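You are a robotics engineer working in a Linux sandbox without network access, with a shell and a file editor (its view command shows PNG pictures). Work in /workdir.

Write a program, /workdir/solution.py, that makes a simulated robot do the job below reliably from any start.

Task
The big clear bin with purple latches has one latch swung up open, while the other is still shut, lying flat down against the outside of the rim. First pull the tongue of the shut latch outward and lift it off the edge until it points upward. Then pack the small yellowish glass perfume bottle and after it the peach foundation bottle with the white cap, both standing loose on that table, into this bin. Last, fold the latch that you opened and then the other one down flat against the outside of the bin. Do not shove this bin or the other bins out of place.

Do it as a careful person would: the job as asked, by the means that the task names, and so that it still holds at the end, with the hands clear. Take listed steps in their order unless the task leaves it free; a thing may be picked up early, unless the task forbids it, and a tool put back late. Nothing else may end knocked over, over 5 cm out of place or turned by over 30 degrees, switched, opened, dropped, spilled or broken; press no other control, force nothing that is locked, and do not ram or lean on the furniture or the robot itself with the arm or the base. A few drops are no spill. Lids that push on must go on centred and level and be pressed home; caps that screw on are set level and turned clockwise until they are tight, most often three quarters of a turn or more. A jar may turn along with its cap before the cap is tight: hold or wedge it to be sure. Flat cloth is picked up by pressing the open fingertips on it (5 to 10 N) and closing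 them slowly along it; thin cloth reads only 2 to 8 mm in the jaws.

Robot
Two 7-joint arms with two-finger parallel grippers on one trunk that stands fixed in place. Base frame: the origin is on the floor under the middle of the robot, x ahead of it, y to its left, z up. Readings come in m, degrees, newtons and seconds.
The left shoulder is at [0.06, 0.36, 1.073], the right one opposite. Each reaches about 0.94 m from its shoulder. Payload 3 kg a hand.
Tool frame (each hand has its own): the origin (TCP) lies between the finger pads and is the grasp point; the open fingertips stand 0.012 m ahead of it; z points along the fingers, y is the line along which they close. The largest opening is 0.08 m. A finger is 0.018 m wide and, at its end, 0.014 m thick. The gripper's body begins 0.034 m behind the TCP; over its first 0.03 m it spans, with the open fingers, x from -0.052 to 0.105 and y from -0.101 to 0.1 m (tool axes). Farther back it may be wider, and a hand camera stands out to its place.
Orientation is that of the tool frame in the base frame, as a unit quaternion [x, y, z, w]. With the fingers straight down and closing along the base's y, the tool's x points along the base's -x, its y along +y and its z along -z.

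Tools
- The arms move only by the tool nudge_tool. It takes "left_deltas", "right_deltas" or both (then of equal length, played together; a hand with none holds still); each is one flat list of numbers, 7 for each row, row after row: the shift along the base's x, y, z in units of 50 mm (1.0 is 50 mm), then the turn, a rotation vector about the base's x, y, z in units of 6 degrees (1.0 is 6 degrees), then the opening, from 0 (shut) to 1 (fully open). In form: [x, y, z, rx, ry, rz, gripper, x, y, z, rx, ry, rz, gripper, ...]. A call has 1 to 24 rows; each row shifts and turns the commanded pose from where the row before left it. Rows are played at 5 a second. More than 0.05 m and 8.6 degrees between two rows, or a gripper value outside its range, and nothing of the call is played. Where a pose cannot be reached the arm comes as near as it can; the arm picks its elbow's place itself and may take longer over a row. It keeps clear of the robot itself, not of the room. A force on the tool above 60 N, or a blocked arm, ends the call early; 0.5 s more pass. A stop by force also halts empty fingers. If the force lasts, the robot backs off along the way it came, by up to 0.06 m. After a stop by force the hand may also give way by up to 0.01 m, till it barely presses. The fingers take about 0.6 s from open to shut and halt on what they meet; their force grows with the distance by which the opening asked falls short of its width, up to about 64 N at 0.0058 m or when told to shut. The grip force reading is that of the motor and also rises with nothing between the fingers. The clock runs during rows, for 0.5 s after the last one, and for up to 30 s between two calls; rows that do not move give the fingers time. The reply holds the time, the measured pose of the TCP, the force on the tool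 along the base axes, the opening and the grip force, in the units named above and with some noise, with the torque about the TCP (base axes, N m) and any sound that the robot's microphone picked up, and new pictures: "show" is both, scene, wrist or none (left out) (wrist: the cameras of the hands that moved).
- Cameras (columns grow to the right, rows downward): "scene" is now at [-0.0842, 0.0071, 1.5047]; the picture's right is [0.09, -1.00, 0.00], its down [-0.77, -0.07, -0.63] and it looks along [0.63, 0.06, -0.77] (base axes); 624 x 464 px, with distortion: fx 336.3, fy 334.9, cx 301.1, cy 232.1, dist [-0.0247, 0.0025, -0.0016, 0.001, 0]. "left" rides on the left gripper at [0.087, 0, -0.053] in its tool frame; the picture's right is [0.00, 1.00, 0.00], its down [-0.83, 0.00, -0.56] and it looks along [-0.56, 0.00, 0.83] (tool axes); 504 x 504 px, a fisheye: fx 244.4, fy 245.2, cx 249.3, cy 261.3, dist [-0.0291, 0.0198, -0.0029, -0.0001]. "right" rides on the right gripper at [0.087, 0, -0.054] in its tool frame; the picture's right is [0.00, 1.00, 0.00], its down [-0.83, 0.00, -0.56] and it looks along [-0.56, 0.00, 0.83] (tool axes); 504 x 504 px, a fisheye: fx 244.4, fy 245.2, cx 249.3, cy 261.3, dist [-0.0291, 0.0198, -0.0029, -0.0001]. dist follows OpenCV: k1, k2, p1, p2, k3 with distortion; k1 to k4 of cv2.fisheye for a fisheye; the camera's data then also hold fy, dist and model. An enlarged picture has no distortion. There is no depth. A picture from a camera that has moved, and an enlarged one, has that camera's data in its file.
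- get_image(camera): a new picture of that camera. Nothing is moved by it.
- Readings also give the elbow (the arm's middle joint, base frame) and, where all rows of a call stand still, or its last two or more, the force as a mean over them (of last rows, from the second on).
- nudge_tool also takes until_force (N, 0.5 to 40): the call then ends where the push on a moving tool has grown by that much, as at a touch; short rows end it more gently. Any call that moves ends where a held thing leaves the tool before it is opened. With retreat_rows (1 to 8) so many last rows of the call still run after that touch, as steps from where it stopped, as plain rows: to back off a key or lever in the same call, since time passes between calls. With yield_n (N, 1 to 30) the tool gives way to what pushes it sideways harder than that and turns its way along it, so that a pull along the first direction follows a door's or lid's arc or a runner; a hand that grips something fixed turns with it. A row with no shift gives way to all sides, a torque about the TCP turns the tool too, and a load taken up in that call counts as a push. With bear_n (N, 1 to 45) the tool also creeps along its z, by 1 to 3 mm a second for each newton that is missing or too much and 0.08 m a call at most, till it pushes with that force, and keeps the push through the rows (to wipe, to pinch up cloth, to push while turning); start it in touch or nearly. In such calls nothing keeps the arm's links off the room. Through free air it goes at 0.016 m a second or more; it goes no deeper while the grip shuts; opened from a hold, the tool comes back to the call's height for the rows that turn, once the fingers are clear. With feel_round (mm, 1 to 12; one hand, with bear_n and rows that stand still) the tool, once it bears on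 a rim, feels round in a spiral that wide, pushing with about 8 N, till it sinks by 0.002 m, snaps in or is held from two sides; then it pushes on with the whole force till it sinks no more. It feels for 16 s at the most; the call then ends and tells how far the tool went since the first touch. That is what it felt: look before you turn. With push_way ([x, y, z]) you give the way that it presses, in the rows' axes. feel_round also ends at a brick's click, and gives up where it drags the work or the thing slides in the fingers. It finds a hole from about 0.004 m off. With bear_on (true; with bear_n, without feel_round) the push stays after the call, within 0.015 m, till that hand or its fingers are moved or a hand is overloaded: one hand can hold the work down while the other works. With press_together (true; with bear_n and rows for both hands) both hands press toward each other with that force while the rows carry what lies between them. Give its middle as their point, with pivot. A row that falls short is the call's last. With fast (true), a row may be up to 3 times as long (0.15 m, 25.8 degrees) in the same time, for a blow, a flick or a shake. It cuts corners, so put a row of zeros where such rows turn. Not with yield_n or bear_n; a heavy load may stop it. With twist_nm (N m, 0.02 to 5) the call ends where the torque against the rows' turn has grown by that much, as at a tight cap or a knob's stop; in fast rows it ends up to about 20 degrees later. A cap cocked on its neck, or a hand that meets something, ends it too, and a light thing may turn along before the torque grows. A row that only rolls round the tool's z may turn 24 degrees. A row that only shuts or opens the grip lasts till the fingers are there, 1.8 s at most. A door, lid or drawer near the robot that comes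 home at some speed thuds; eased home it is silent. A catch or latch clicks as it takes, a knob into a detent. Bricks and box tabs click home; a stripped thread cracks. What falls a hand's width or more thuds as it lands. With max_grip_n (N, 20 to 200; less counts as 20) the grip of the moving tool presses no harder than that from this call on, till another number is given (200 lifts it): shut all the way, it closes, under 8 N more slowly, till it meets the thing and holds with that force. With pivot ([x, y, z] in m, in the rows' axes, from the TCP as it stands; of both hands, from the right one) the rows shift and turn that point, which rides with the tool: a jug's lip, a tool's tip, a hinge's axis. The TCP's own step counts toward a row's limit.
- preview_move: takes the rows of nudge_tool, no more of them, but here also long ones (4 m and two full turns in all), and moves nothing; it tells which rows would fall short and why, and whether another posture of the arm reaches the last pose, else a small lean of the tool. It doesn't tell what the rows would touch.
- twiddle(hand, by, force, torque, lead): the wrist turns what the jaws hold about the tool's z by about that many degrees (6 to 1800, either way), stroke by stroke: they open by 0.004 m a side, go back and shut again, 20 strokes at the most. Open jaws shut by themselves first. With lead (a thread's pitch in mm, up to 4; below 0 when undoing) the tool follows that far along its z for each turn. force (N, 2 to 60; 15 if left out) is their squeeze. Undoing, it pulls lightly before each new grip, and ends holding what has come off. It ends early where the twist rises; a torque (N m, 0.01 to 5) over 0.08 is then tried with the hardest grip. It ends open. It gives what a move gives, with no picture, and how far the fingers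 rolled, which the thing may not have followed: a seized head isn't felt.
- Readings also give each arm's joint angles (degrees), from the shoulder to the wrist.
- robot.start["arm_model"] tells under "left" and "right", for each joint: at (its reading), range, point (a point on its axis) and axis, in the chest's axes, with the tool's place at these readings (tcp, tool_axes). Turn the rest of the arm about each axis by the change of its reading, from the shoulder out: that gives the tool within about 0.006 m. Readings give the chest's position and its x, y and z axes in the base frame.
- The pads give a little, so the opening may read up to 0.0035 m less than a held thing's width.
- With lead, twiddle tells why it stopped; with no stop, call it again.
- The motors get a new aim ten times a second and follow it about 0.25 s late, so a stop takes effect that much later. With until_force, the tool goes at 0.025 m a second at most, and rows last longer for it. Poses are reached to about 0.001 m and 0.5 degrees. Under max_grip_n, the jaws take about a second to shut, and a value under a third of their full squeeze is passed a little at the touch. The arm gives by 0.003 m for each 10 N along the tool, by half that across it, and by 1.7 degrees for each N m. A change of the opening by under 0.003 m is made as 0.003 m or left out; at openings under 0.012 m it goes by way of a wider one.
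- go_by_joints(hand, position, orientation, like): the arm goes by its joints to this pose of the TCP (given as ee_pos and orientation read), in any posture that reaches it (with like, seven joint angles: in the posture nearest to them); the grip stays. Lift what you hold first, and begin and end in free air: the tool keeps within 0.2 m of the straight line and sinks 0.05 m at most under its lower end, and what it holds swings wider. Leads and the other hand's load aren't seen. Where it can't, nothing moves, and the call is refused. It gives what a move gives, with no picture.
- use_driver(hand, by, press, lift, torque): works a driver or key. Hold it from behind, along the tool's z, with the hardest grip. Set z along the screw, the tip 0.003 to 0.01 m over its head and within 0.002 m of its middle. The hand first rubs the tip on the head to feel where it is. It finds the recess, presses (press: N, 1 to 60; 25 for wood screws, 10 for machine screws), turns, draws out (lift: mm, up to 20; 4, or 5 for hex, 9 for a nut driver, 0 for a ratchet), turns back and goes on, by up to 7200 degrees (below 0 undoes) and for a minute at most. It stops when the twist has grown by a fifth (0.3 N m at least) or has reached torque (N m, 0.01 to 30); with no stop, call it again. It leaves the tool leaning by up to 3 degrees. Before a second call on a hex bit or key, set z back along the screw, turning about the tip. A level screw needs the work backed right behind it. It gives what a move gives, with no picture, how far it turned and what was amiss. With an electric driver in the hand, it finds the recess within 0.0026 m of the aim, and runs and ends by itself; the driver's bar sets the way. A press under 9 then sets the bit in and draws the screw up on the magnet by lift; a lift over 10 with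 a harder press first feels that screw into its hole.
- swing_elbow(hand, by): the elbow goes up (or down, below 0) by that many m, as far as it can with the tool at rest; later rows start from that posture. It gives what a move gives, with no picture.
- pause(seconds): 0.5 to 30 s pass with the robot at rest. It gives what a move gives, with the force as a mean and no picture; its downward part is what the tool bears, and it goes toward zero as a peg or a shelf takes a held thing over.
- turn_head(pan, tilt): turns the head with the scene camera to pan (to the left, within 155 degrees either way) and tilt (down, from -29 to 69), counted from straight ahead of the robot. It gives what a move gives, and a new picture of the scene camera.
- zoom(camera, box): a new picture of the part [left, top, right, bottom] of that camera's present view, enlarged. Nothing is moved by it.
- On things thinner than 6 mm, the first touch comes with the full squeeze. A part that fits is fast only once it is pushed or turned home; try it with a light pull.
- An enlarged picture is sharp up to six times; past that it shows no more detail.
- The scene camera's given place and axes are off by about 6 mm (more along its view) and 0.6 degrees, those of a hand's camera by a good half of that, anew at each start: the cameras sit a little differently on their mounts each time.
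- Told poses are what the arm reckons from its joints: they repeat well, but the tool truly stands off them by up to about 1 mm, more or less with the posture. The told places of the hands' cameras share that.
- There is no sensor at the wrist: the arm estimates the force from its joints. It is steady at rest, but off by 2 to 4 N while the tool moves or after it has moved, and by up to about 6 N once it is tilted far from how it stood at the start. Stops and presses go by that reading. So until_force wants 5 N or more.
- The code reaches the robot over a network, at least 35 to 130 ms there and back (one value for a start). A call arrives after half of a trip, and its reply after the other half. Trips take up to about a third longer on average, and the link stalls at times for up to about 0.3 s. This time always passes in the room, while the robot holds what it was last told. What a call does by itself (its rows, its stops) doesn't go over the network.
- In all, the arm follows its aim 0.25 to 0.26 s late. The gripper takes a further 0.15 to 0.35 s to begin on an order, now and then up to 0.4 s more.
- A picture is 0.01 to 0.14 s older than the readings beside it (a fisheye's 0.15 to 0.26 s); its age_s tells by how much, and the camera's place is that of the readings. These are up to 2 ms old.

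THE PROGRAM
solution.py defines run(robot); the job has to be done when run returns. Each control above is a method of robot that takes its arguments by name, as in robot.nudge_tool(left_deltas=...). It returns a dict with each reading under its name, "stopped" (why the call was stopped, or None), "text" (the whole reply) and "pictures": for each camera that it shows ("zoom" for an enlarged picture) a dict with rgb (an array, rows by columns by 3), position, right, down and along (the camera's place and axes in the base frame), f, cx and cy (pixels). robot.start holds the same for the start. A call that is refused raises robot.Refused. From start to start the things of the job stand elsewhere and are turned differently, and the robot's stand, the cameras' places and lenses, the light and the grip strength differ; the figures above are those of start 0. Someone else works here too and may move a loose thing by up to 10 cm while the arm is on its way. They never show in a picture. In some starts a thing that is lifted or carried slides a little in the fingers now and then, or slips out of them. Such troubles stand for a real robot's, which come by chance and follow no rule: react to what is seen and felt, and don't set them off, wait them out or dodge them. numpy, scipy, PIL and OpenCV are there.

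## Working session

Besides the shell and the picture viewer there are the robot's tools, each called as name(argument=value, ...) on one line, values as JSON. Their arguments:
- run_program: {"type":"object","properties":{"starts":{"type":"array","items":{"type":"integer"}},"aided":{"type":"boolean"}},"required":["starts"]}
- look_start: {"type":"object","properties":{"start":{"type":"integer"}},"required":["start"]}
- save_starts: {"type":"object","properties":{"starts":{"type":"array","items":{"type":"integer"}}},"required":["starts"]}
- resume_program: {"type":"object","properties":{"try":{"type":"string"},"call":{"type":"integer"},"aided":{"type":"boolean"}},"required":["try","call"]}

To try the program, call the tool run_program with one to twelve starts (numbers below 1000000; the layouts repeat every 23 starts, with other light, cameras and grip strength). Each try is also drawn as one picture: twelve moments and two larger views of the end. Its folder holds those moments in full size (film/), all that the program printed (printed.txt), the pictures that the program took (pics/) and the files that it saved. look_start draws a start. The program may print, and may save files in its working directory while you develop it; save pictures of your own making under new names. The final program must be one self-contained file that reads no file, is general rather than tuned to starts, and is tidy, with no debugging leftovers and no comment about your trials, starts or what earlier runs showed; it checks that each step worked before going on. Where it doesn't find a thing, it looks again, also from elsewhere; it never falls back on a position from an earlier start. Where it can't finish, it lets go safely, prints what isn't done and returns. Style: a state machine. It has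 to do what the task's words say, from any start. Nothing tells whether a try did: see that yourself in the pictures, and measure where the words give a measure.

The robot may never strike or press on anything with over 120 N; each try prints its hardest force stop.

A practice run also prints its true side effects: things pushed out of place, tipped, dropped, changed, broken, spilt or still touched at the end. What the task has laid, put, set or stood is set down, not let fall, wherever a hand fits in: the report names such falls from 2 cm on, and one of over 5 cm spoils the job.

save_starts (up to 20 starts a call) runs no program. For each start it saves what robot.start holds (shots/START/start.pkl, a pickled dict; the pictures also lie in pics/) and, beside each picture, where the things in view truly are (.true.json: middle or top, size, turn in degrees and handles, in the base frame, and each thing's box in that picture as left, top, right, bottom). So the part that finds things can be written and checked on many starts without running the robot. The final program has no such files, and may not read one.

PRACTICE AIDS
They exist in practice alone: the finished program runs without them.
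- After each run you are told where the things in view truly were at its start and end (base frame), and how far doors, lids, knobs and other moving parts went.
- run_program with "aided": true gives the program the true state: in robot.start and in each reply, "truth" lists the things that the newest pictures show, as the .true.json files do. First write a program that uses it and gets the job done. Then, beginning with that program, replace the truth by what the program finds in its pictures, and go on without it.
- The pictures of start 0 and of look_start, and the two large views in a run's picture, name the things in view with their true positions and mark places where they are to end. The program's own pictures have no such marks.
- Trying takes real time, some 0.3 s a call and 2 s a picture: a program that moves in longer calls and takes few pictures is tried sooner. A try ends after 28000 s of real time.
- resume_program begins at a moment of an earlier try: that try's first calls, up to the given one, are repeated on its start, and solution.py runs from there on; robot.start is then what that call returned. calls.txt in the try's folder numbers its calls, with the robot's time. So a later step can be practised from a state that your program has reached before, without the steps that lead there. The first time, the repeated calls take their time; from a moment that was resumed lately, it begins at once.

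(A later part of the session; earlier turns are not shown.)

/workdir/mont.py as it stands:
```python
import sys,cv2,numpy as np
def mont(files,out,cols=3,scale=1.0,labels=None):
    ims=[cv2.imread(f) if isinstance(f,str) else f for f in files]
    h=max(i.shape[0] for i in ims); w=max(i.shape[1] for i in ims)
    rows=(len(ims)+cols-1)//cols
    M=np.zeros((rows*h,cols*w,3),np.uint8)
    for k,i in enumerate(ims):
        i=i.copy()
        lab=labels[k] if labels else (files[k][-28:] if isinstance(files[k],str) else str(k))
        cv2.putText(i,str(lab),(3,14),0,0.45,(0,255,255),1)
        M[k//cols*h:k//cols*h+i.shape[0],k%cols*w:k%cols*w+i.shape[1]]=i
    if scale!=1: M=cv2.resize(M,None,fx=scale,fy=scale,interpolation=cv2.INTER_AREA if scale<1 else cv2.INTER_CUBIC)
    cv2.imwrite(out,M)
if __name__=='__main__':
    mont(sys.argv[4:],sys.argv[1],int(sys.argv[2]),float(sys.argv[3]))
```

View /workdir/v/a.png

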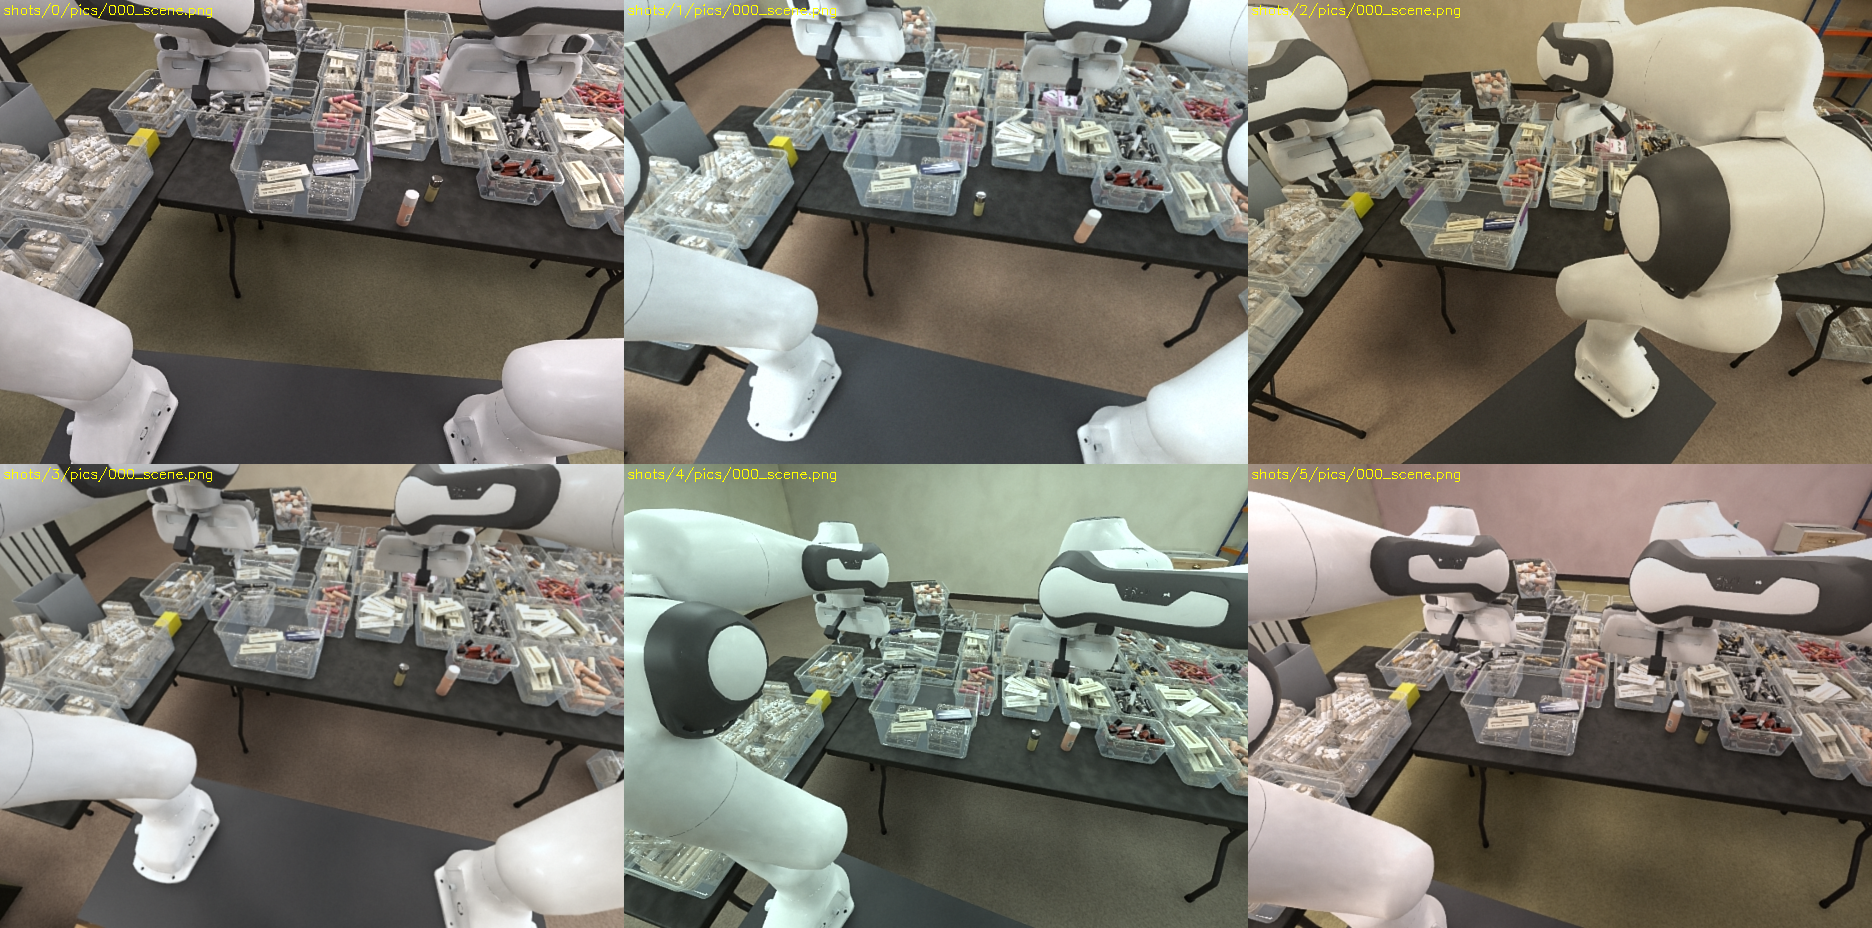

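View /workdir/v/b.png

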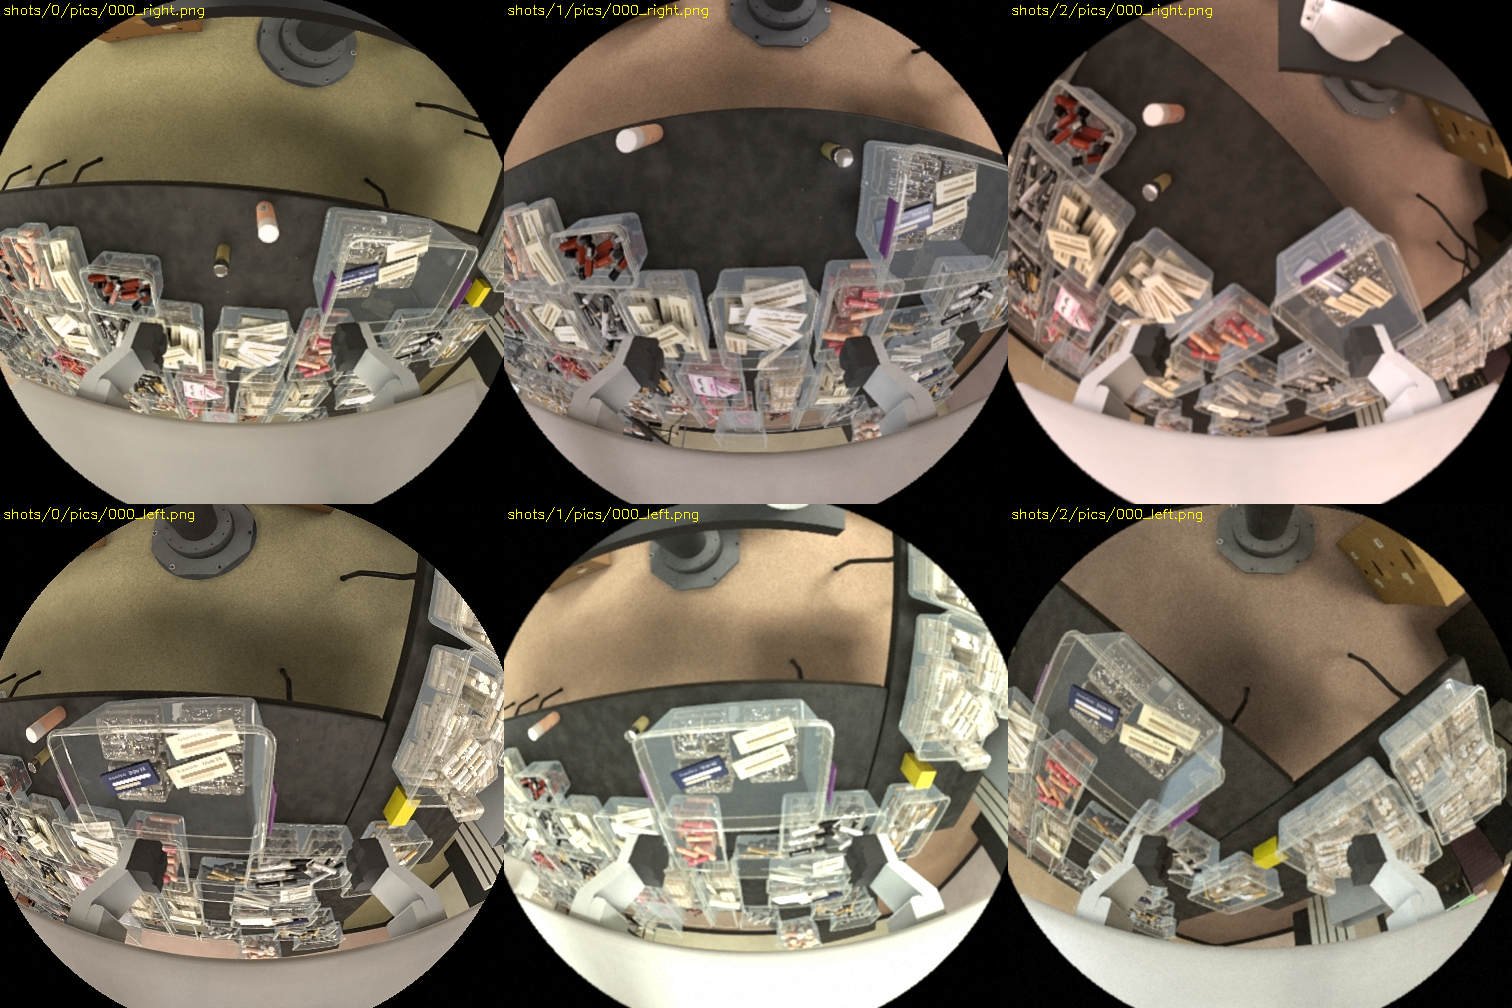

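```bash
cd /workdir; cat > lib.py <<'E'
import numpy as np, cv2
from scipy.spatial.transform import Rotation as Rot
UP=np.array([0,0,1.])
def unit(v):
    v=np.asarray(v,float); return v/np.linalg.norm(v)
def frame(z,y):
    z=unit(z); y=np.asarray(y,float); y=unit(y-z*(y@z)); return np.column_stack([np.cross(y,z),y,z])
def rot(axis,deg): return Rot.from_rotvec(unit(axis)*np.radians(deg)).as_matrix()
class Arm:
    def __init__(s,robot,side):
        s.r=robot; s.side=side; s.grip=1.0; s.read(robot.start); s.grip=min(1.0,s.width/0.08)
    def read(s,d):
        s.last=d; s.p=np.array(d[s.side+'_ee_pos']); s.R=Rot.from_quat(d[s.side+'_orientation']).as_matrix()
        s.width=d[s.side+'_width']; s.f=np.array(d[s.side+'_force']); return d
    def rows(s,poses,step=0.04,turn=8.0,grip=None):
        g=s.grip if grip is None else grip
        p,R=s.p,s.R; out=[]
        for q,Q in poses:
            Q=R if Q is None else Q
            d=np.asarray(q)-p; w=Rot.from_matrix(Q@R.T).as_rotvec(degrees=True)
            n=max(1,int(np.ceil(max(np.linalg.norm(d)/step,np.linalg.norm(w)/turn))))
            out+=[list(d/n/0.05)+list(w/n/6)+[g]]*n
            p,R=np.asarray(q),Q
        return out
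    def path(s,poses,step=0.04,turn=8.0,grip=None,hold=0,**kw):
        rows=s.rows(poses,step,turn,grip)
        if grip is not None: s.grip=grip
        rows+=[[0]*6+[s.grip]]*hold
        for i in range(0,len(rows),24):
            d=s.read(s.r.nudge_tool(**{s.side+'_deltas':[float(x) for r in rows[i:i+24] for x in r]},**kw))
            if d['stopped']: break
        return d
    def go(s,p,R=None,**kw): return s.path([(p,R)],**kw)
    def jaws(s,w,n=3,**kw):
        s.grip=float(np.clip(w/0.08,0,1))
        return s.read(s.r.nudge_tool(**{s.side+'_deltas':([0.]*6+[s.grip])*n},**kw))
    def pic(s): return s.r.get_image(camera=s.side)['pictures'][s.side]
    def say(s,t=''):
        print(t,s.side,np.round(s.p,4),'f',s.f,'w',s.width,'g',s.last[s.side+'_grip_force'],'stop',s.last['stopped'],'t',s.last['t'],'sound',s.last.get('sound'))
def truth(d):
    T=d['truth']
    return T['things'] if isinstance(T,dict) else T
def cam_pose(eye,target,up=UP):
    """tool pose that puts the hand camera at eye, looking at target; picture's 'down' along -up... """
    a=unit(np.asarray(target)-eye); dn=-(up-a*(up@a)); dn=unit(dn); r=np.cross(dn,a)
    C=np.column_stack([r,dn,a]); Ct=np.column_stack([[0,1,0],[-0.8276,0,-0.5613],[-0.5613,0,0.8276]])
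    R=C@Ct.T
    return np.asarray(eye)-R@np.array([0.087,0,-0.0535]),R
E
cat > e1.py <<'E'
def run(robot):
    T=truth(robot.start)
    print(robot.start['truth'])
    L=[t for t in T if 'latch' in t['name']]
    shut=[t for t in L if t['now']<90][0]; op=[t for t in L if t['now']>90][0]
    a=np.array(shut['pivot']); b=np.array(op['pivot']); v=unit(b-a); u=np.cross(v,UP); c=(a+b)/2
    Rr=Arm(robot,'right'); Ll=Arm(robot,'left')
    D=frame(-UP,v)
    # right hand: camera in line with the hinge
    Rr.go(a-0.06*v+0.12*UP-0.05*u,D); Rr.say(); print(Rr.last['text'])
    Rr.go(a-0.045*v+0.035*UP-0.05*u,D); Rr.say()
    Rr.pic()
    robot.zoom(camera='right',box=[250,200,400,350])
    Rr.go(a-0.07*v+0.06*UP,frame(-UP,-u)); Rr.say(); Rr.pic()
    robot.zoom(camera='right',box=[150,200,350,400])
    Rr.go(a-0.07*v-0.0*UP,frame(-UP+0.5*v,-u)); Rr.say(); Rr.pic()
    robot.zoom(camera='right',box=[150,200,350,400])
    Rr.go(a-0.12*v+0.2*UP,D); Rr.say()
    Ll.go(b+0.045*v+0.12*UP-0.05*u,D)
    Ll.go(b+0.04*v+0.05*UP-0.05*u,D); Ll.say(); Ll.pic()
    robot.zoom(camera='left',box=[100,200,250,350])
    Ll.go(b+0.07*v+0.06*UP,frame(-UP,u)); Ll.say(); Ll.pic()
    robot.zoom(camera='left',box=[150,200,350,400])
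    Ll.go(b+0.07*v+0.15*UP,D)
    Ll.go(c+0.1*UP+0.02*u,D); Ll.pic()
    robot.zoom(camera='left',box=[100,50,400,350])
E
cat lib.py e1.py > solution.py
```

```text
(no output)
```

run_program(starts=[0], aided=true)

```text
start 0: the program ran to its end; ended at 21 s after 22 calls; force stops 0; side effects: none; picture: runs/003_start0/film.png
truly, at the start (base frame, m): purple bin latch middle [0.701, -0.128, 0.904], turned to 0.0 degrees (shut 0.0, open 180.0); slim perfume bottle middle [0.707, -0.337, 0.781], turned 60.0 degrees; brow kit bin middle [0.706, 0.06, 0.826], turned -1.0 degrees; peach foundation bottle middle [0.605, -0.243, 0.795], turned 77.0 degrees; purple bin latch middle [0.711, 0.248, 0.921], turned to 180.0 degrees (shut 0.0, open 180.0); cream brow kit middle [0.668, 0.126, 0.782], turned 106.0 degrees; mascara bag middle [0.654, 0.144, 0.758], turned 89.0 degrees; cream brow kit middle [0.738, 0.114, 0.782], turned 110.0 degrees; mascara bag middle [0.651, -0.022, 0.794], turned 85.0 degrees; mascara bag middle [0.763, 0.142, 0.758], turned 89.0 degrees
truly, at the end (base frame, m): purple bin latch middle [0.701, -0.128, 0.904], turned to 0.0 degrees (shut 0.0, open 180.0); slim perfume bottle middle [0.707, -0.337, 0.781], turned 60.0 degrees; brow kit bin middle [0.706, 0.06, 0.826], turned -1.0 degrees; peach foundation bottle middle [0.605, -0.243, 0.795], turned 77.0 degrees; purple bin latch middle [0.711, 0.248, 0.921], turned to 180.0 degrees (shut 0.0, open 180.0); navy brow kit middle [0.735, -0.035, 0.818], turned 107.0 degrees; mascara bag middle [0.758, -0.026, 0.794], turned 89.0 degrees; cream brow kit middle [0.738, 0.114, 0.782], turned 110.0 degrees; mascara bag middle [0.651, -0.022, 0.794], turned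 85.0 degrees; cream brow kit middle [0.668, 0.126, 0.782], turned 106.0 degrees; mascara bag middle [0.759, -0.024, 0.758], turned 89.0 degrees; mascara bag middle [0.763, 0.142, 0.758], turned 89.0 degrees; mascara bag middle [0.65, -0.02, 0.758], turned 88.0 degrees; mascara bag middle [0.654, 0.144, 0.758], turned 89.0 degrees; blush lip balm middle [0.947, -0.011, 0.829], turned -11.0 degrees; blush lip balm middle [0.97, -0.042, 0.829], turned 158.0 degrees
truly, parts that move: purple bin latch turns from 0 (shut) to 180 (open) degrees: 0 at the start, 0 to 0 on the way, 0 at the end; purple bin latch turns from 0 (shut) to 180 (open) degrees: 180 at the start, 180 to 180 on the way, 180 at the end
tion bottle', 'centre': [0.605, -0.243, 0.795], 'size': [0.035, 0.035, 0.118], 'yaw': 77.0, 'tilt': 0, 'foot_top_z': [0.736, 0.854]}, {'name': 'purple bin latch', 'centre': [0.711, 0.248, 0.921], 'handles': [[0.711, 0.248, 0.933]], 'moves': 'turns', 'axis': [1.0, -0.03, 0.0], 'pivot': [0.711, 0.248, 0.913], 'now': 180.0, 'shut_open': [0.0, 180.0]}, {'name': 'cream brow kit', 'centre': [0.668, 0.126, 0.782], 'size': [0.135, 0.052, 0.012], 'yaw': 106.0, 'tilt': 0, 'foot_top_z': [0.776, 0.788]}, {'name': 'mascara bag', 'centre': [0.654, 0.144, 0.758], 'size': [0.124, 0.096, 0.036], 'yaw': 89.0, 'tilt': 0, 'foot_top_z': [0.74, 0.776]}, {'name': 'cream brow kit', 'centre': [0.738, 0.114, 0.782], 'size': [0.135, 0.052, 0.012], 'yaw': 110.0, 'tilt': 0, 'foot_top_z': [0.776, 0.788]}, {'name': 'mascara bag', 'centre': [0.651, -0.022, 0.794], 'size': [0.124, 0.096, 0.036], 'yaw': 85.0, 'tilt': 0, 'foot_top_z': [0.776, 0.812]}, {'name': 'mascara bag', 'centre': [0.763, 0.142, 0.758], 'size': [0.124, 0.096, 0.036], 'yaw': 89.0, 'tilt': 0, 'foot_top_z': [0.74, 0.776]}]
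 right [ 0.6491 -0.1868  1.0335] f [ 0.4  1.4 -1.1] w 0.08 g 0.0 stop None t 1.8 sound None
t: 1.8
left_ee_pos: [0.5353, 0.216, 1.1344]
left_orientation: [0.0, 1.0, 0.001, 0.0]
left_force: [-1.0, 0.7, -0.8]
left_ft_torque: [-0.12, -0.23, 0.01]
left_width: 0.08
left_grip_force: 0.0
left_joint angles: [10.2, -11.1, 6.2, 121.6, 1.2, 69.5, 15.9]
left_elbow: [0.0781, 0.3477, 1.3991]
right_ee_pos: [0.6491, -0.1868, 1.0335]
right_orientation: [0.014, 1.0, -0.002, -0.003]
right_force: [0.4, 1.4, -1.1]
right_ft_torque: [-0.13, -0.05, -0.06]
right_width: 0.08
right_grip_force: 0.0
right_joint angles: [8.4, 13.6, 8.6, 106.5, -2.4, 60.4, 19.5]
right_elbow: [0.2099, -0.325, 1.361]
right joints allow a turn about the tool's z of: [100.0, -230.0]
chest position: [-0.0002, 0.0, 1.0731]
chest axes: [[1.0, 0.0, 0.0003], [0.0, 1.0, 0.0], [-0.0003, 0.0, 1.0]]
head pan, tilt: [5.1, 50.7]
 right [ 0.6499 -0.1717  0.9476] f [ 0.5 -2.3  0. ] w 0.08 g 0.0 stop None t 2.9 sound None
 right [ 0.6993 -0.1983  0.9731] f [-0.5  0.7 -1.2] w 0.08 g 0.0 stop None t 6.0 sound None
 right [ 0.6985 -0.1975  0.9132] f [ 0.   1.8 -0.7] w 0.08 g 0.0 stop None t 7.4 sound None
 right [ 0.6978 -0.2486  1.1124] f [ 1.4 -0.4 -1.7] w 0.08 g 0.0 stop None t 10.5 sound None
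 left [0.6617 0.2891 0.9629] f [-1.  -0.7 -1.1] w 0.08 g 0.0 stop None t 13.0 sound None
 left [0.7127 0.3186 0.9725] f [-0.3 -0.4  0.3] w 0.08 g 0.0 stop None t 16.0 sound None
```

```bash
cd /workdir; ls runs/003_start0 runs/003_start0/pics; cat runs/003_start0/calls.txt | cut -c1-200; cat runs/003_start0/pics/*zoom*.json | head -c 1000; python3 mont.py v/a.png 4 0.75 $(ls runs/003_start0/pics/*.png | grep -v 000_)
```

```text
runs/003_start0:
calls.txt
film
film.png
pics
printed.txt
solution.py

runs/003_start0/pics:
000_left.json
000_left.png
000_right.json
000_right.png
000_scene.json
000_scene.png
003_right.json
003_right.png
004_zoom.json
004_zoom.png
007_right.json
007_right.png
008_zoom.json
008_zoom.png
010_right.json
010_right.png
011_zoom.json
011_zoom.png
016_left.json
016_left.png
017_zoom.json
017_zoom.png
019_left.json
019_left.png
020_zoom.json
020_zoom.png
024_left.json
024_left.png
025_zoom.json
025_zoom.png
1 1.8 s nudge_tool
2 2.9 s nudge_tool
3 3.0 s get_image
4 3.0 s zoom
5 6.0 s nudge_tool
6 6.0 s get_image
7 6.1 s zoom
8 7.4 s nudge_tool
9 7.5 s get_image
10 7.5 s zoom
11 10.5 s nudge_tool
12 12.0 s nudge_tool
13 13.0 s nudge_tool
14 13.0 s get_image
15 13.1 s zoom
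16 16.0 s nudge_tool
17 16.1 s get_image
18 16.1 s zoom
19 19.1 s nudge_tool
20 21.0 s nudge_tool
21 21.1 s get_image
22 21.1 s zoom
{"position": [0.5617, -0.1695, 1.0015], "right": [0.0281, 0.9996, -0.0009], "down": [0.8244, -0.0227, 0.5655], "along": [0.5653, -0.0167, -0.8247], "f": 665.8, "cx": -1.9, "cy": 202.9, "age_s": 0.17}{"position": [0.6979, -0.2859, 1.0275], "right": [-0.9998, 0.021, 0.0041], "down": [0.0197, 0.8275, 0.5611], "along": [0.0083, 0.5611, -0.8278], "f": 505.1, "cx": 249.8, "cy": 146.5, "age_s": 0.196}{"position": [0.6959, -0.3006, 0.9222], "right": [-0.9996, 0.0293, 0.0052], "down": [0.0188, 0.4836, 0.8752], "along": [0.0231, 0.8749, -0.4839], "f": 505.1, "cx": 249.8, "cy": 146.5, "age_s": 0.171}{"position": [0.575, 0.2912, 1.0161], "right": [0.0208, 0.9998, 0.0019], "down": [0.8263, -0.0183, 0.563], "along": [0.5629, -0.0101, -0.8265], "f": 668.6, "cx": 501.7, "cy": 202.7, "age_s": 0.24}{"position": [0.716, 0.4047, 1.0265], "right": [0.9995, -0.0307, -0.004], "down": [-0.0231, -0.8287, 0.5593], "along": [-0.0205, -0.559, -0.829], "f": 505.1, "cx": 249.8, "cy": 146.5, "age_s": 0.233}{"positio
```

View /workdir/v/a.png

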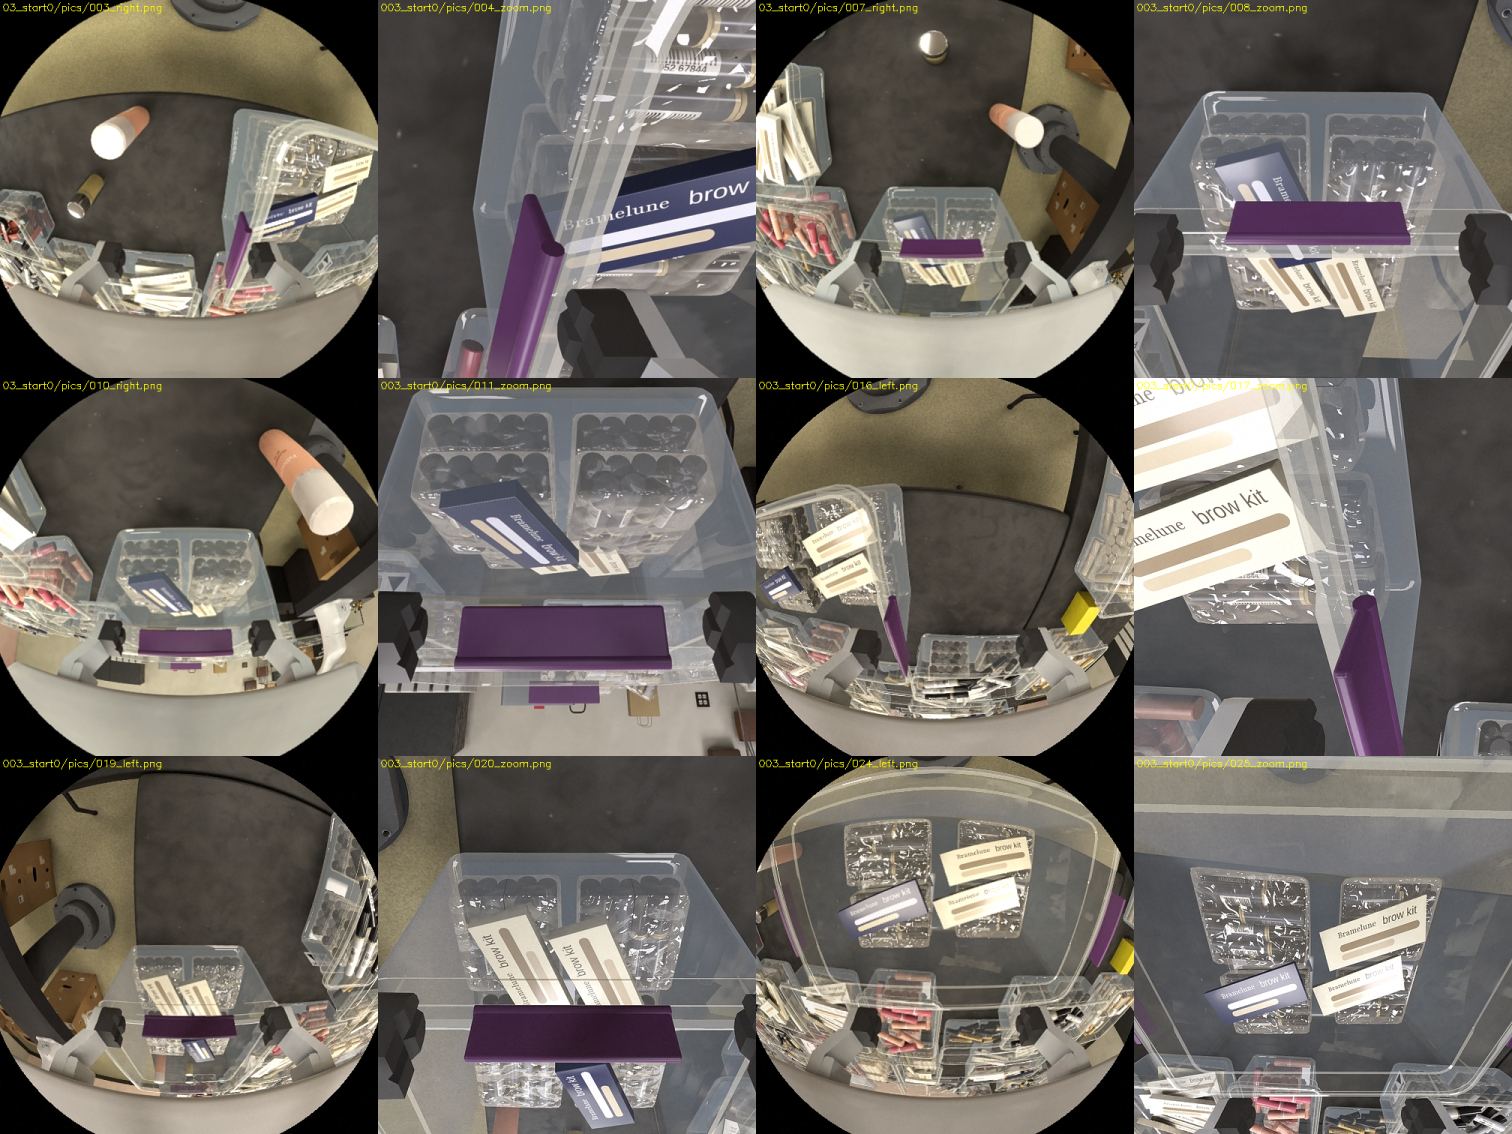

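```bash
cd /workdir; python3 mont.py v/a.png 2 1.5 runs/003_start0/pics/{004,017,011,020}_zoom.png
```

```text
(no output)
```

View /workdir/v/a.png

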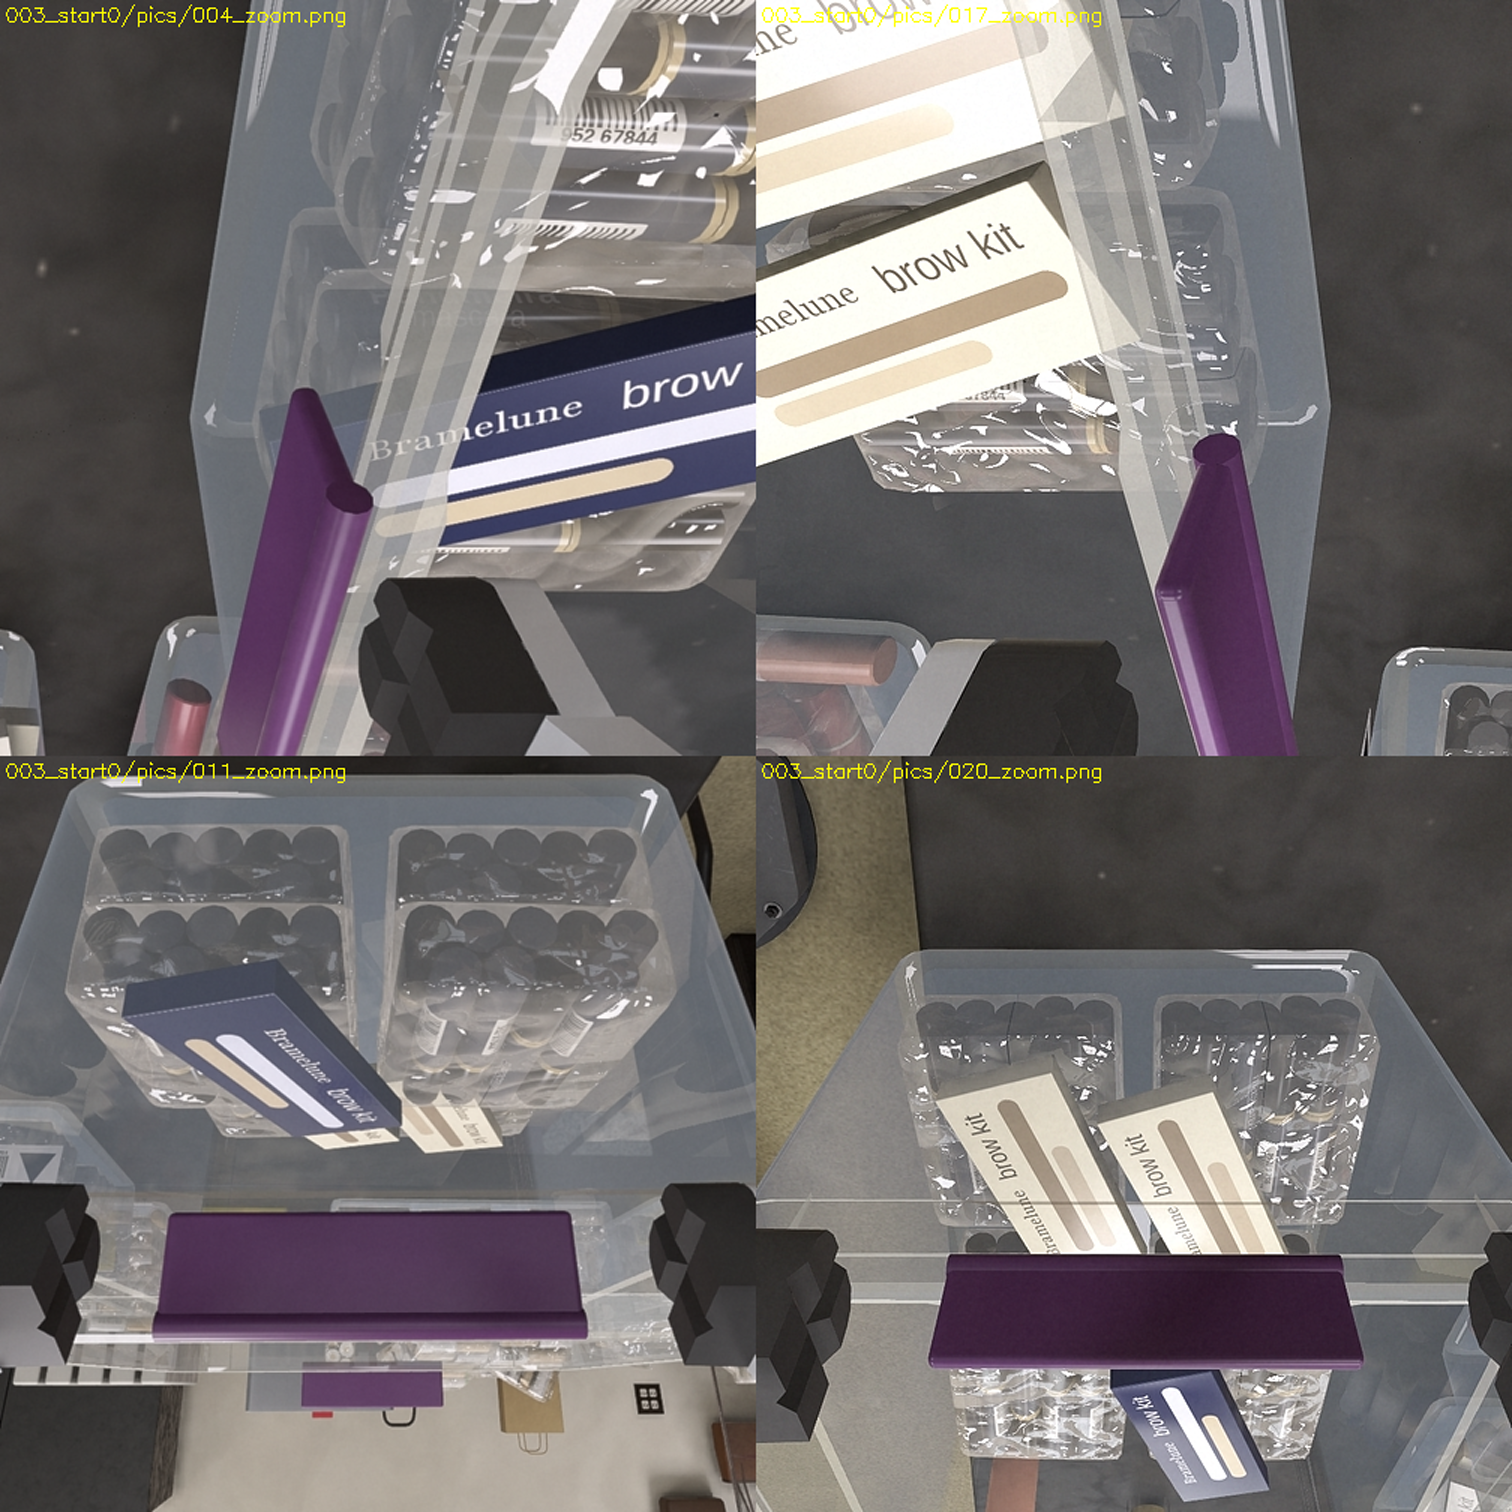

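View /workdir/runs/003_start0/film.png

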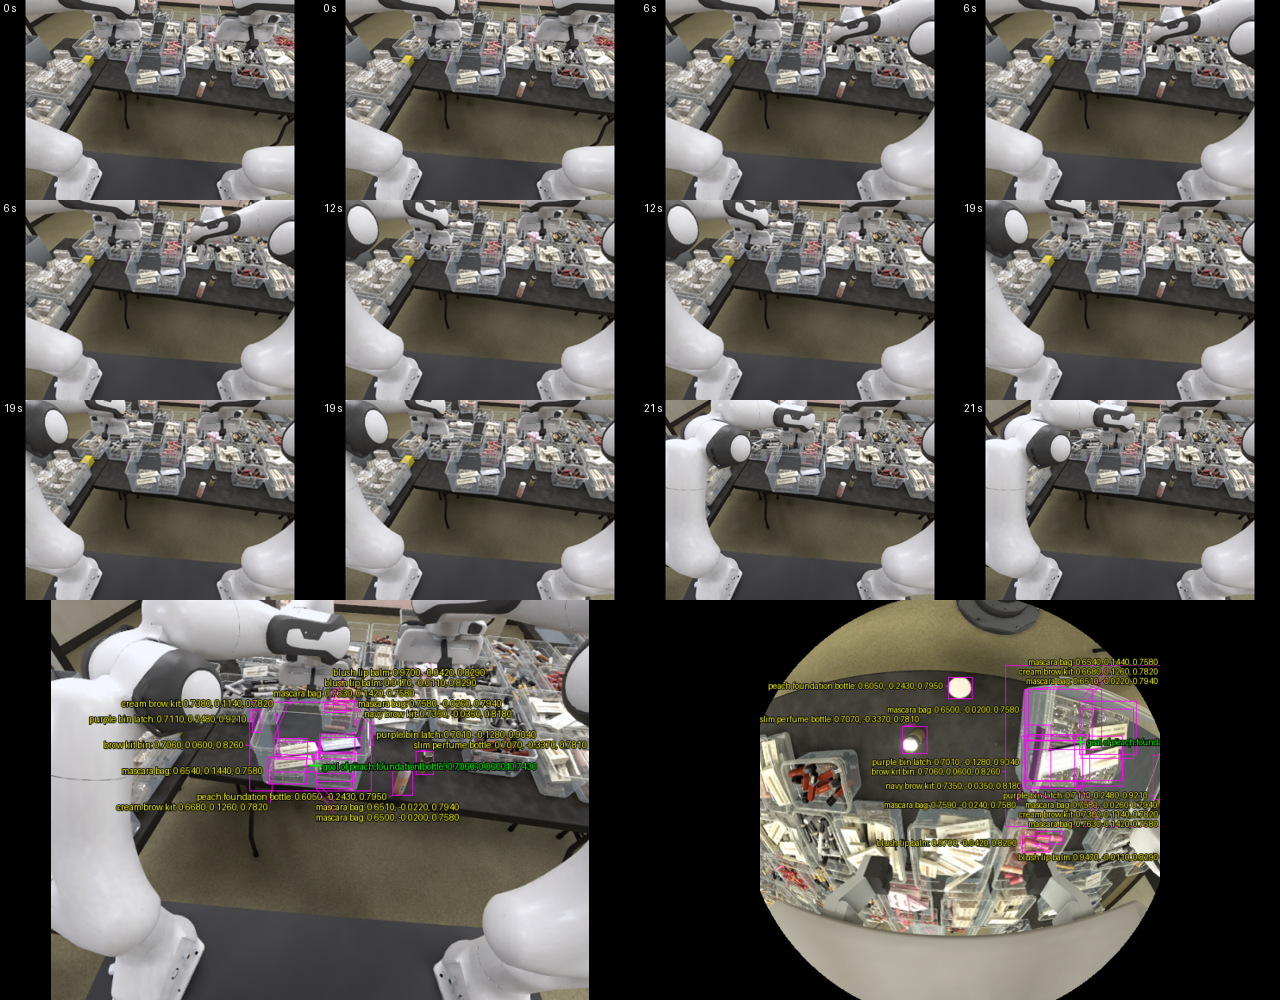

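```bash
cd /workdir; cat >> lib.py <<'E'
def binframe(robot):
    T=truth(robot.start)
    L=[t for t in T if 'latch' in t['name']]
    L.sort(key=lambda t:t['pivot'][1])
    a=np.array(L[0]['pivot']); b=np.array(L[-1]['pivot']); v=unit(b-a); u=np.cross(v,UP)
    return a,b,u,v
def project(cam,P):
    d=np.atleast_2d(P)-np.asarray(cam['position']); x=d@np.asarray(cam['right']); y=d@np.asarray(cam['down']); z=d@np.asarray(cam['along'])
    m=cam.get('model'); k=cam.get('dist')
    if m=='fisheye':
        r=np.hypot(x,y)+1e-12; t=np.arctan2(r,z); s=t*(1+k[0]*t**2+k[1]*t**4+k[2]*t**6+k[3]*t**8)/r; a,b=x*s,y*s
    else:
        a,b=x/z,y/z
        if k is not None:
            r2=a*a+b*b; g=1+k[0]*r2+k[1]*r2*r2+k[4]*r2**3
            a,b=a*g+2*k[2]*a*b+k[3]*(r2+2*a*a), b*g+k[2]*(r2+2*b*b)+2*k[3]*a*b
    return np.column_stack([cam['cx']+cam['f']*a,cam['cy']+cam.get('fy',cam['f'])*b])
def zoom_at(robot,name,cam,P,half):
    x,y=project(cam,P)[0]
    return robot.zoom(camera=name,box=[int(x-half),int(y-half),int(x+half),int(y+half)])
def latches(d): return [(t['now'],t['pivot']) for t in truth(d) if 'latch' in t['name']]
E
cat > e2.py <<'E'
def run(robot):
    a,b,u,v=binframe(robot)
    Rr=Arm(robot,'right'); Ll=Arm(robot,'left')
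    rel=lambda p:np.round(1000*np.array([(p-a)@u,(p-a)@v,(p-a)[2]]),1)
    al=np.radians(10); z=np.cos(al)*v-np.sin(al)*UP
    R=frame(z,u)
    rows=Rr.rows([(a-0.1*v+0.1*UP,R),(a-0.05*v-0.03*UP,R)],step=1,turn=170)
    print(robot.preview_move(right_deltas=[x for r in rows for x in r])['text'])
    Rr.go(a-0.1*v+0.1*UP,R,grip=0); Rr.say(); print(Rr.last['text'])
    p,Q=cam_pose(a-0.27*u-0.005*v,a-0.005*v,up=-UP)
    print(p,Q)
    rows=Ll.rows([(p+0.15*UP,Q),(p,Q)],step=1,turn=170)
    print(robot.preview_move(left_deltas=[x for r in rows for x in r])['text'])
    Ll.path([(p+0.15*UP,Q),(p,Q)]); Ll.say(); print(Ll.last['text'])
    cam=Ll.pic()
    zoom_at(robot,'left',cam,a-0.01*UP,42)
    for h in [-0.012,-0.036,-0.045]:
        Rr.go(a-0.025*v+h*UP,R,hold=2); Rr.say('before')
        Rr.go(Rr.p+0.04*v,R,step=0.002,until_force=5); Rr.say('touch'); print(h,rel(Rr.p),rel(Rr.p+0.012*z))
        d=zoom_at(robot,'left',cam,a-0.01*UP,42); print(latches(d))
        Rr.go(Rr.p-0.02*v,R)
E
cat lib.py e2.py > solution.py
```

```text
(no output)
```

run_program(starts=[3], aided=true)

```text
start 3: the program ran to its end; ended at 25 s after 18 calls; force stops 0; side effects: none; picture: runs/004_start3/film.png
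truly, at the start (base frame, m): purple bin latch middle [0.719, 0.103, 0.901], turned to 0.0 degrees (shut 0.0, open 180.0); slim perfume bottle middle [0.655, -0.178, 0.778], turned -2.0 degrees; brow kit bin middle [0.719, 0.291, 0.823], turned 0.0 degrees; peach foundation bottle middle [0.648, -0.33, 0.792], turned -46.0 degrees; purple bin latch middle [0.72, 0.479, 0.918], turned to 180.0 degrees (shut 0.0, open 180.0)
truly, at the end (base frame, m): purple bin latch middle [0.719, 0.118, 0.901], turned to 0.0 degrees (shut 0.0, open 180.0); slim perfume bottle middle [0.655, -0.178, 0.778], turned -2.0 degrees; brow kit bin middle [0.72, 0.306, 0.823], turned 0.0 degrees; peach foundation bottle middle [0.648, -0.33, 0.792], turned -46.0 degrees; purple bin latch middle [0.72, 0.494, 0.918], turned to 180.0 degrees (shut 0.0, open 180.0); navy brow kit middle [0.751, 0.211, 0.815], turned 108.0 degrees; mascara bag middle [0.773, 0.221, 0.791], turned 90.0 degrees; mascara bag middle [0.667, 0.222, 0.791], turned 87.0 degrees; mascara bag middle [0.774, 0.222, 0.755], turned 91.0 degrees; mascara bag middle [0.666, 0.224, 0.755], turned 89.0 degrees; blush lip balm middle [0.902, 0.153, 0.826], turned -5.0 degrees; peach lip balm middle [0.881, 0.147, 0.746], turned 0.0 degrees; blush lip balm middle [0.928, 0.124, 0.826], turned 164.0 degrees; lip balm bag middle [0.936, 0.126, 0.796], turned 2.0 degrees; lip balm bag middle [0.935, 0.126, 0.757], turned 0.0 degrees; blush lip balm middle [0.944, 0.063, 0.762], turned -71.0 degrees
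truly, parts that move: purple bin latch turns from 0 (shut) to 180 (open) degrees: 0 at the start, 0 to 0 on the way, 0 at the end; purple bin latch turns from 0 (shut) to 180 (open) degrees: 180 at the start, 180 to 180 on the way, 180 at the end; purple bin latch turns from 0 (shut) to 180 (open) degrees: 0 at the start, 0 to 0 on the way, 0 at the end; purple bin latch turns from 0 (shut) to 180 (open) degrees: 180 at the start, 180 to 180 on the way, 180 at the end; purple bin latch turns from 0 (shut) to 180 (open) degrees: 0 at the start, 0 to 0 on the way, 0 at the end; purple bin latch turns from 0 (shut) to 180 (open) degrees: 180 at the start, 180 to 180 on the way, 180 at the end; purple bin latch turns from 0 (shut) to 180 (open) degrees: 0 at the start, 0 to 0 on the way, 0 at the end; purple bin latch turns from 0 (shut) to 180 (open) degrees: 180 at the start, 180 to 180 on the way, 180 at the end
1], [0.0, 1.0, 0.0001], [-0.0001, -0.0001, 1.0]]
head pan, tilt: [12.2, 51.0]
[0.54209703 0.09847047 0.95197165] [[-0.56129801  0.00265957  0.82759707]
 [ 0.00149281  0.99999646 -0.00220106]
 [-0.8276      0.         -0.5613    ]]
every row is in reach
 left [0.5422 0.099  0.9517] f [ 0.7  0.7 -1.5] w 0.0799 g 0.1 stop None t 6.6 sound None
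t: 6.6
left_ee_pos: [0.5422, 0.099, 0.9517]
left_orientation: [0.001, 0.883, -0.002, 0.47]
left_force: [0.7, 0.7, -1.5]
left_ft_torque: [0.01, 0.29, 0.27]
left_width: 0.0799
left_grip_force: 0.1
left_joint angles: [-68.2, -50.5, 99.3, 150.2, -15.2, -24.4, 72.2]
left_elbow: [0.0419, 0.0962, 1.2639]
right_ee_pos: [0.7188, 0.0027, 1.0107]
right_orientation: [0.543, 0.539, 0.456, -0.455]
right_force: [-1.7, 2.3, 0.3]
right_ft_torque: [-0.09, -0.06, -0.25]
right_width: 0.0
right_grip_force: 28.1
right_joint angles: [5.7, 38.6, 13.4, 90.5, 86.0, 65.8, 52.9]
right_elbow: [0.3169, -0.315, 1.2699]
left joints allow a turn about the tool's z of: [320.0, -120.0]
chest position: [-0.0, 0.0001, 1.073]
chest axes: [[1.0, 0.0, 0.0], [0.0, 1.0, 0.0], [0.0, 0.0, 1.0]]
head pan, tilt: [12.2, 51.0]
before right [0.7188 0.0785 0.8968] f [-0.2  2.1  0.4] w 0.0 g 28.2 stop None t 8.6 sound None
touch right [0.7188 0.0898 0.8976] f [-0.5  4.1  1.5] w 0.0 g 28.5 stop stopped in row 9 (right hand): the force on the tool changed by as much as was asked; the commanded pose now lies on the row's line, as far along as the tool got t 10.9 sound None
-0.012 [ -0.2 -13.2 -12.4] [ -0.2  -1.4 -14.5]
[(0.0, [0.719, 0.107, 0.91]), (180.0, [0.72, 0.483, 0.91])]
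before right [0.7186 0.0778 0.8735] f [-2.   2.9  0.9] w 0.0 g 28.2 stop None t 13.0 sound None
touch right [0.7183 0.1064 0.8735] f [-2.4  1.2  1. ] w 0.0 g 27.8 stop stopped in row 16 (right hand): the force on the tool changed by as much as was asked; the commanded pose now lies on the row's line, as far along as the tool got t 16.8 sound None
-0.036 [ -0.7   3.4 -36.5] [ -0.7  15.2 -38.6]
[(0.0, [0.719, 0.108, 0.91]), (180.0, [0.72, 0.484, 0.91])]
before right [0.719  0.0778 0.8653] f [-1.1  2.7  2.6] w 0.0 g 28.1 stop None t 19.1 sound None
touch right [0.7187 0.1149 0.8659] f [-1.1  1.8  1. ] w 0.0 g 28.2 stop stopped in row 20 (right hand): the force on the tool changed by as much as was asked; the commanded pose now lies on the row's line, as far along as the tool got t 23.9 sound None
-0.045 [ -0.3  11.9 -44.1] [ -0.3  23.7 -46.2]
[(0.0, [0.719, 0.118, 0.91]), (180.0, [0.72, 0.494, 0.91])]
```

```bash
cd /workdir; head -30 runs/004_start3/printed.txt | cut -c1-400; python3 mont.py v/a.png 3 1 $(ls runs/004_start3/pics/*.png | grep -v 000_)
```

```text
every row is in reach
 right [0.7191 0.0023 1.0115] f [-1.5  1.3  0. ] w 0.0 g 28.0 stop None t 3.7 sound None
t: 3.7
left_ee_pos: [0.4552, 0.3228, 1.2288]
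left_orientation: [-0.001, 1.0, 0.0, 0.002]
left_force: [-0.2, -0.5, -0.4]
left_ft_torque: [0.0, 0.04, 0.08]
left_width: 0.0799
left_grip_force: 0.1
left_joint angles: [2.2, -29.1, 2.4, 124.5, 1.2, 84.5, 4.2]
left_elbow: [-0.022, 0.3599, 1.3891]
right_ee_pos: [0.7191, 0.0023, 1.0115]
right_orientation: [0.544, 0.54, 0.455, -0.453]
right_force: [-1.5, 1.3, 0.0]
right_ft_torque: [-0.08, -0.03, -0.16]
right_width: 0.0
right_grip_force: 28.0
right_joint angles: [5.9, 38.4, 13.3, 90.5, 85.8, 65.6, 53.1]
right_elbow: [0.316, -0.3148, 1.271]
right joints allow a turn about the tool's z of: [60.0, -260.0]
chest position: [-0.0001, -0.0, 1.073]
chest axes: [[1.0, 0.0, 0.0001], [0.0, 1.0, 0.0001], [-0.0001, -0.0001, 1.0]]
head pan, tilt: [12.2, 51.0]
[0.54209703 0.09847047 0.95197165] [[-0.56129801  0.00265957  0.82759707]
 [ 0.00149281  0.99999646 -0.00220106]
 [-0.8276      0.         -0.5613    ]]
every row is in reach
 left [0.5422 0.099  0.9517] f [ 0.7  0.7 -1.5] w 0.0799 g 0.1 stop None t 6.6 sound None
t: 6.6
left_ee_pos: [0.5422, 0.099, 0.9517]
```

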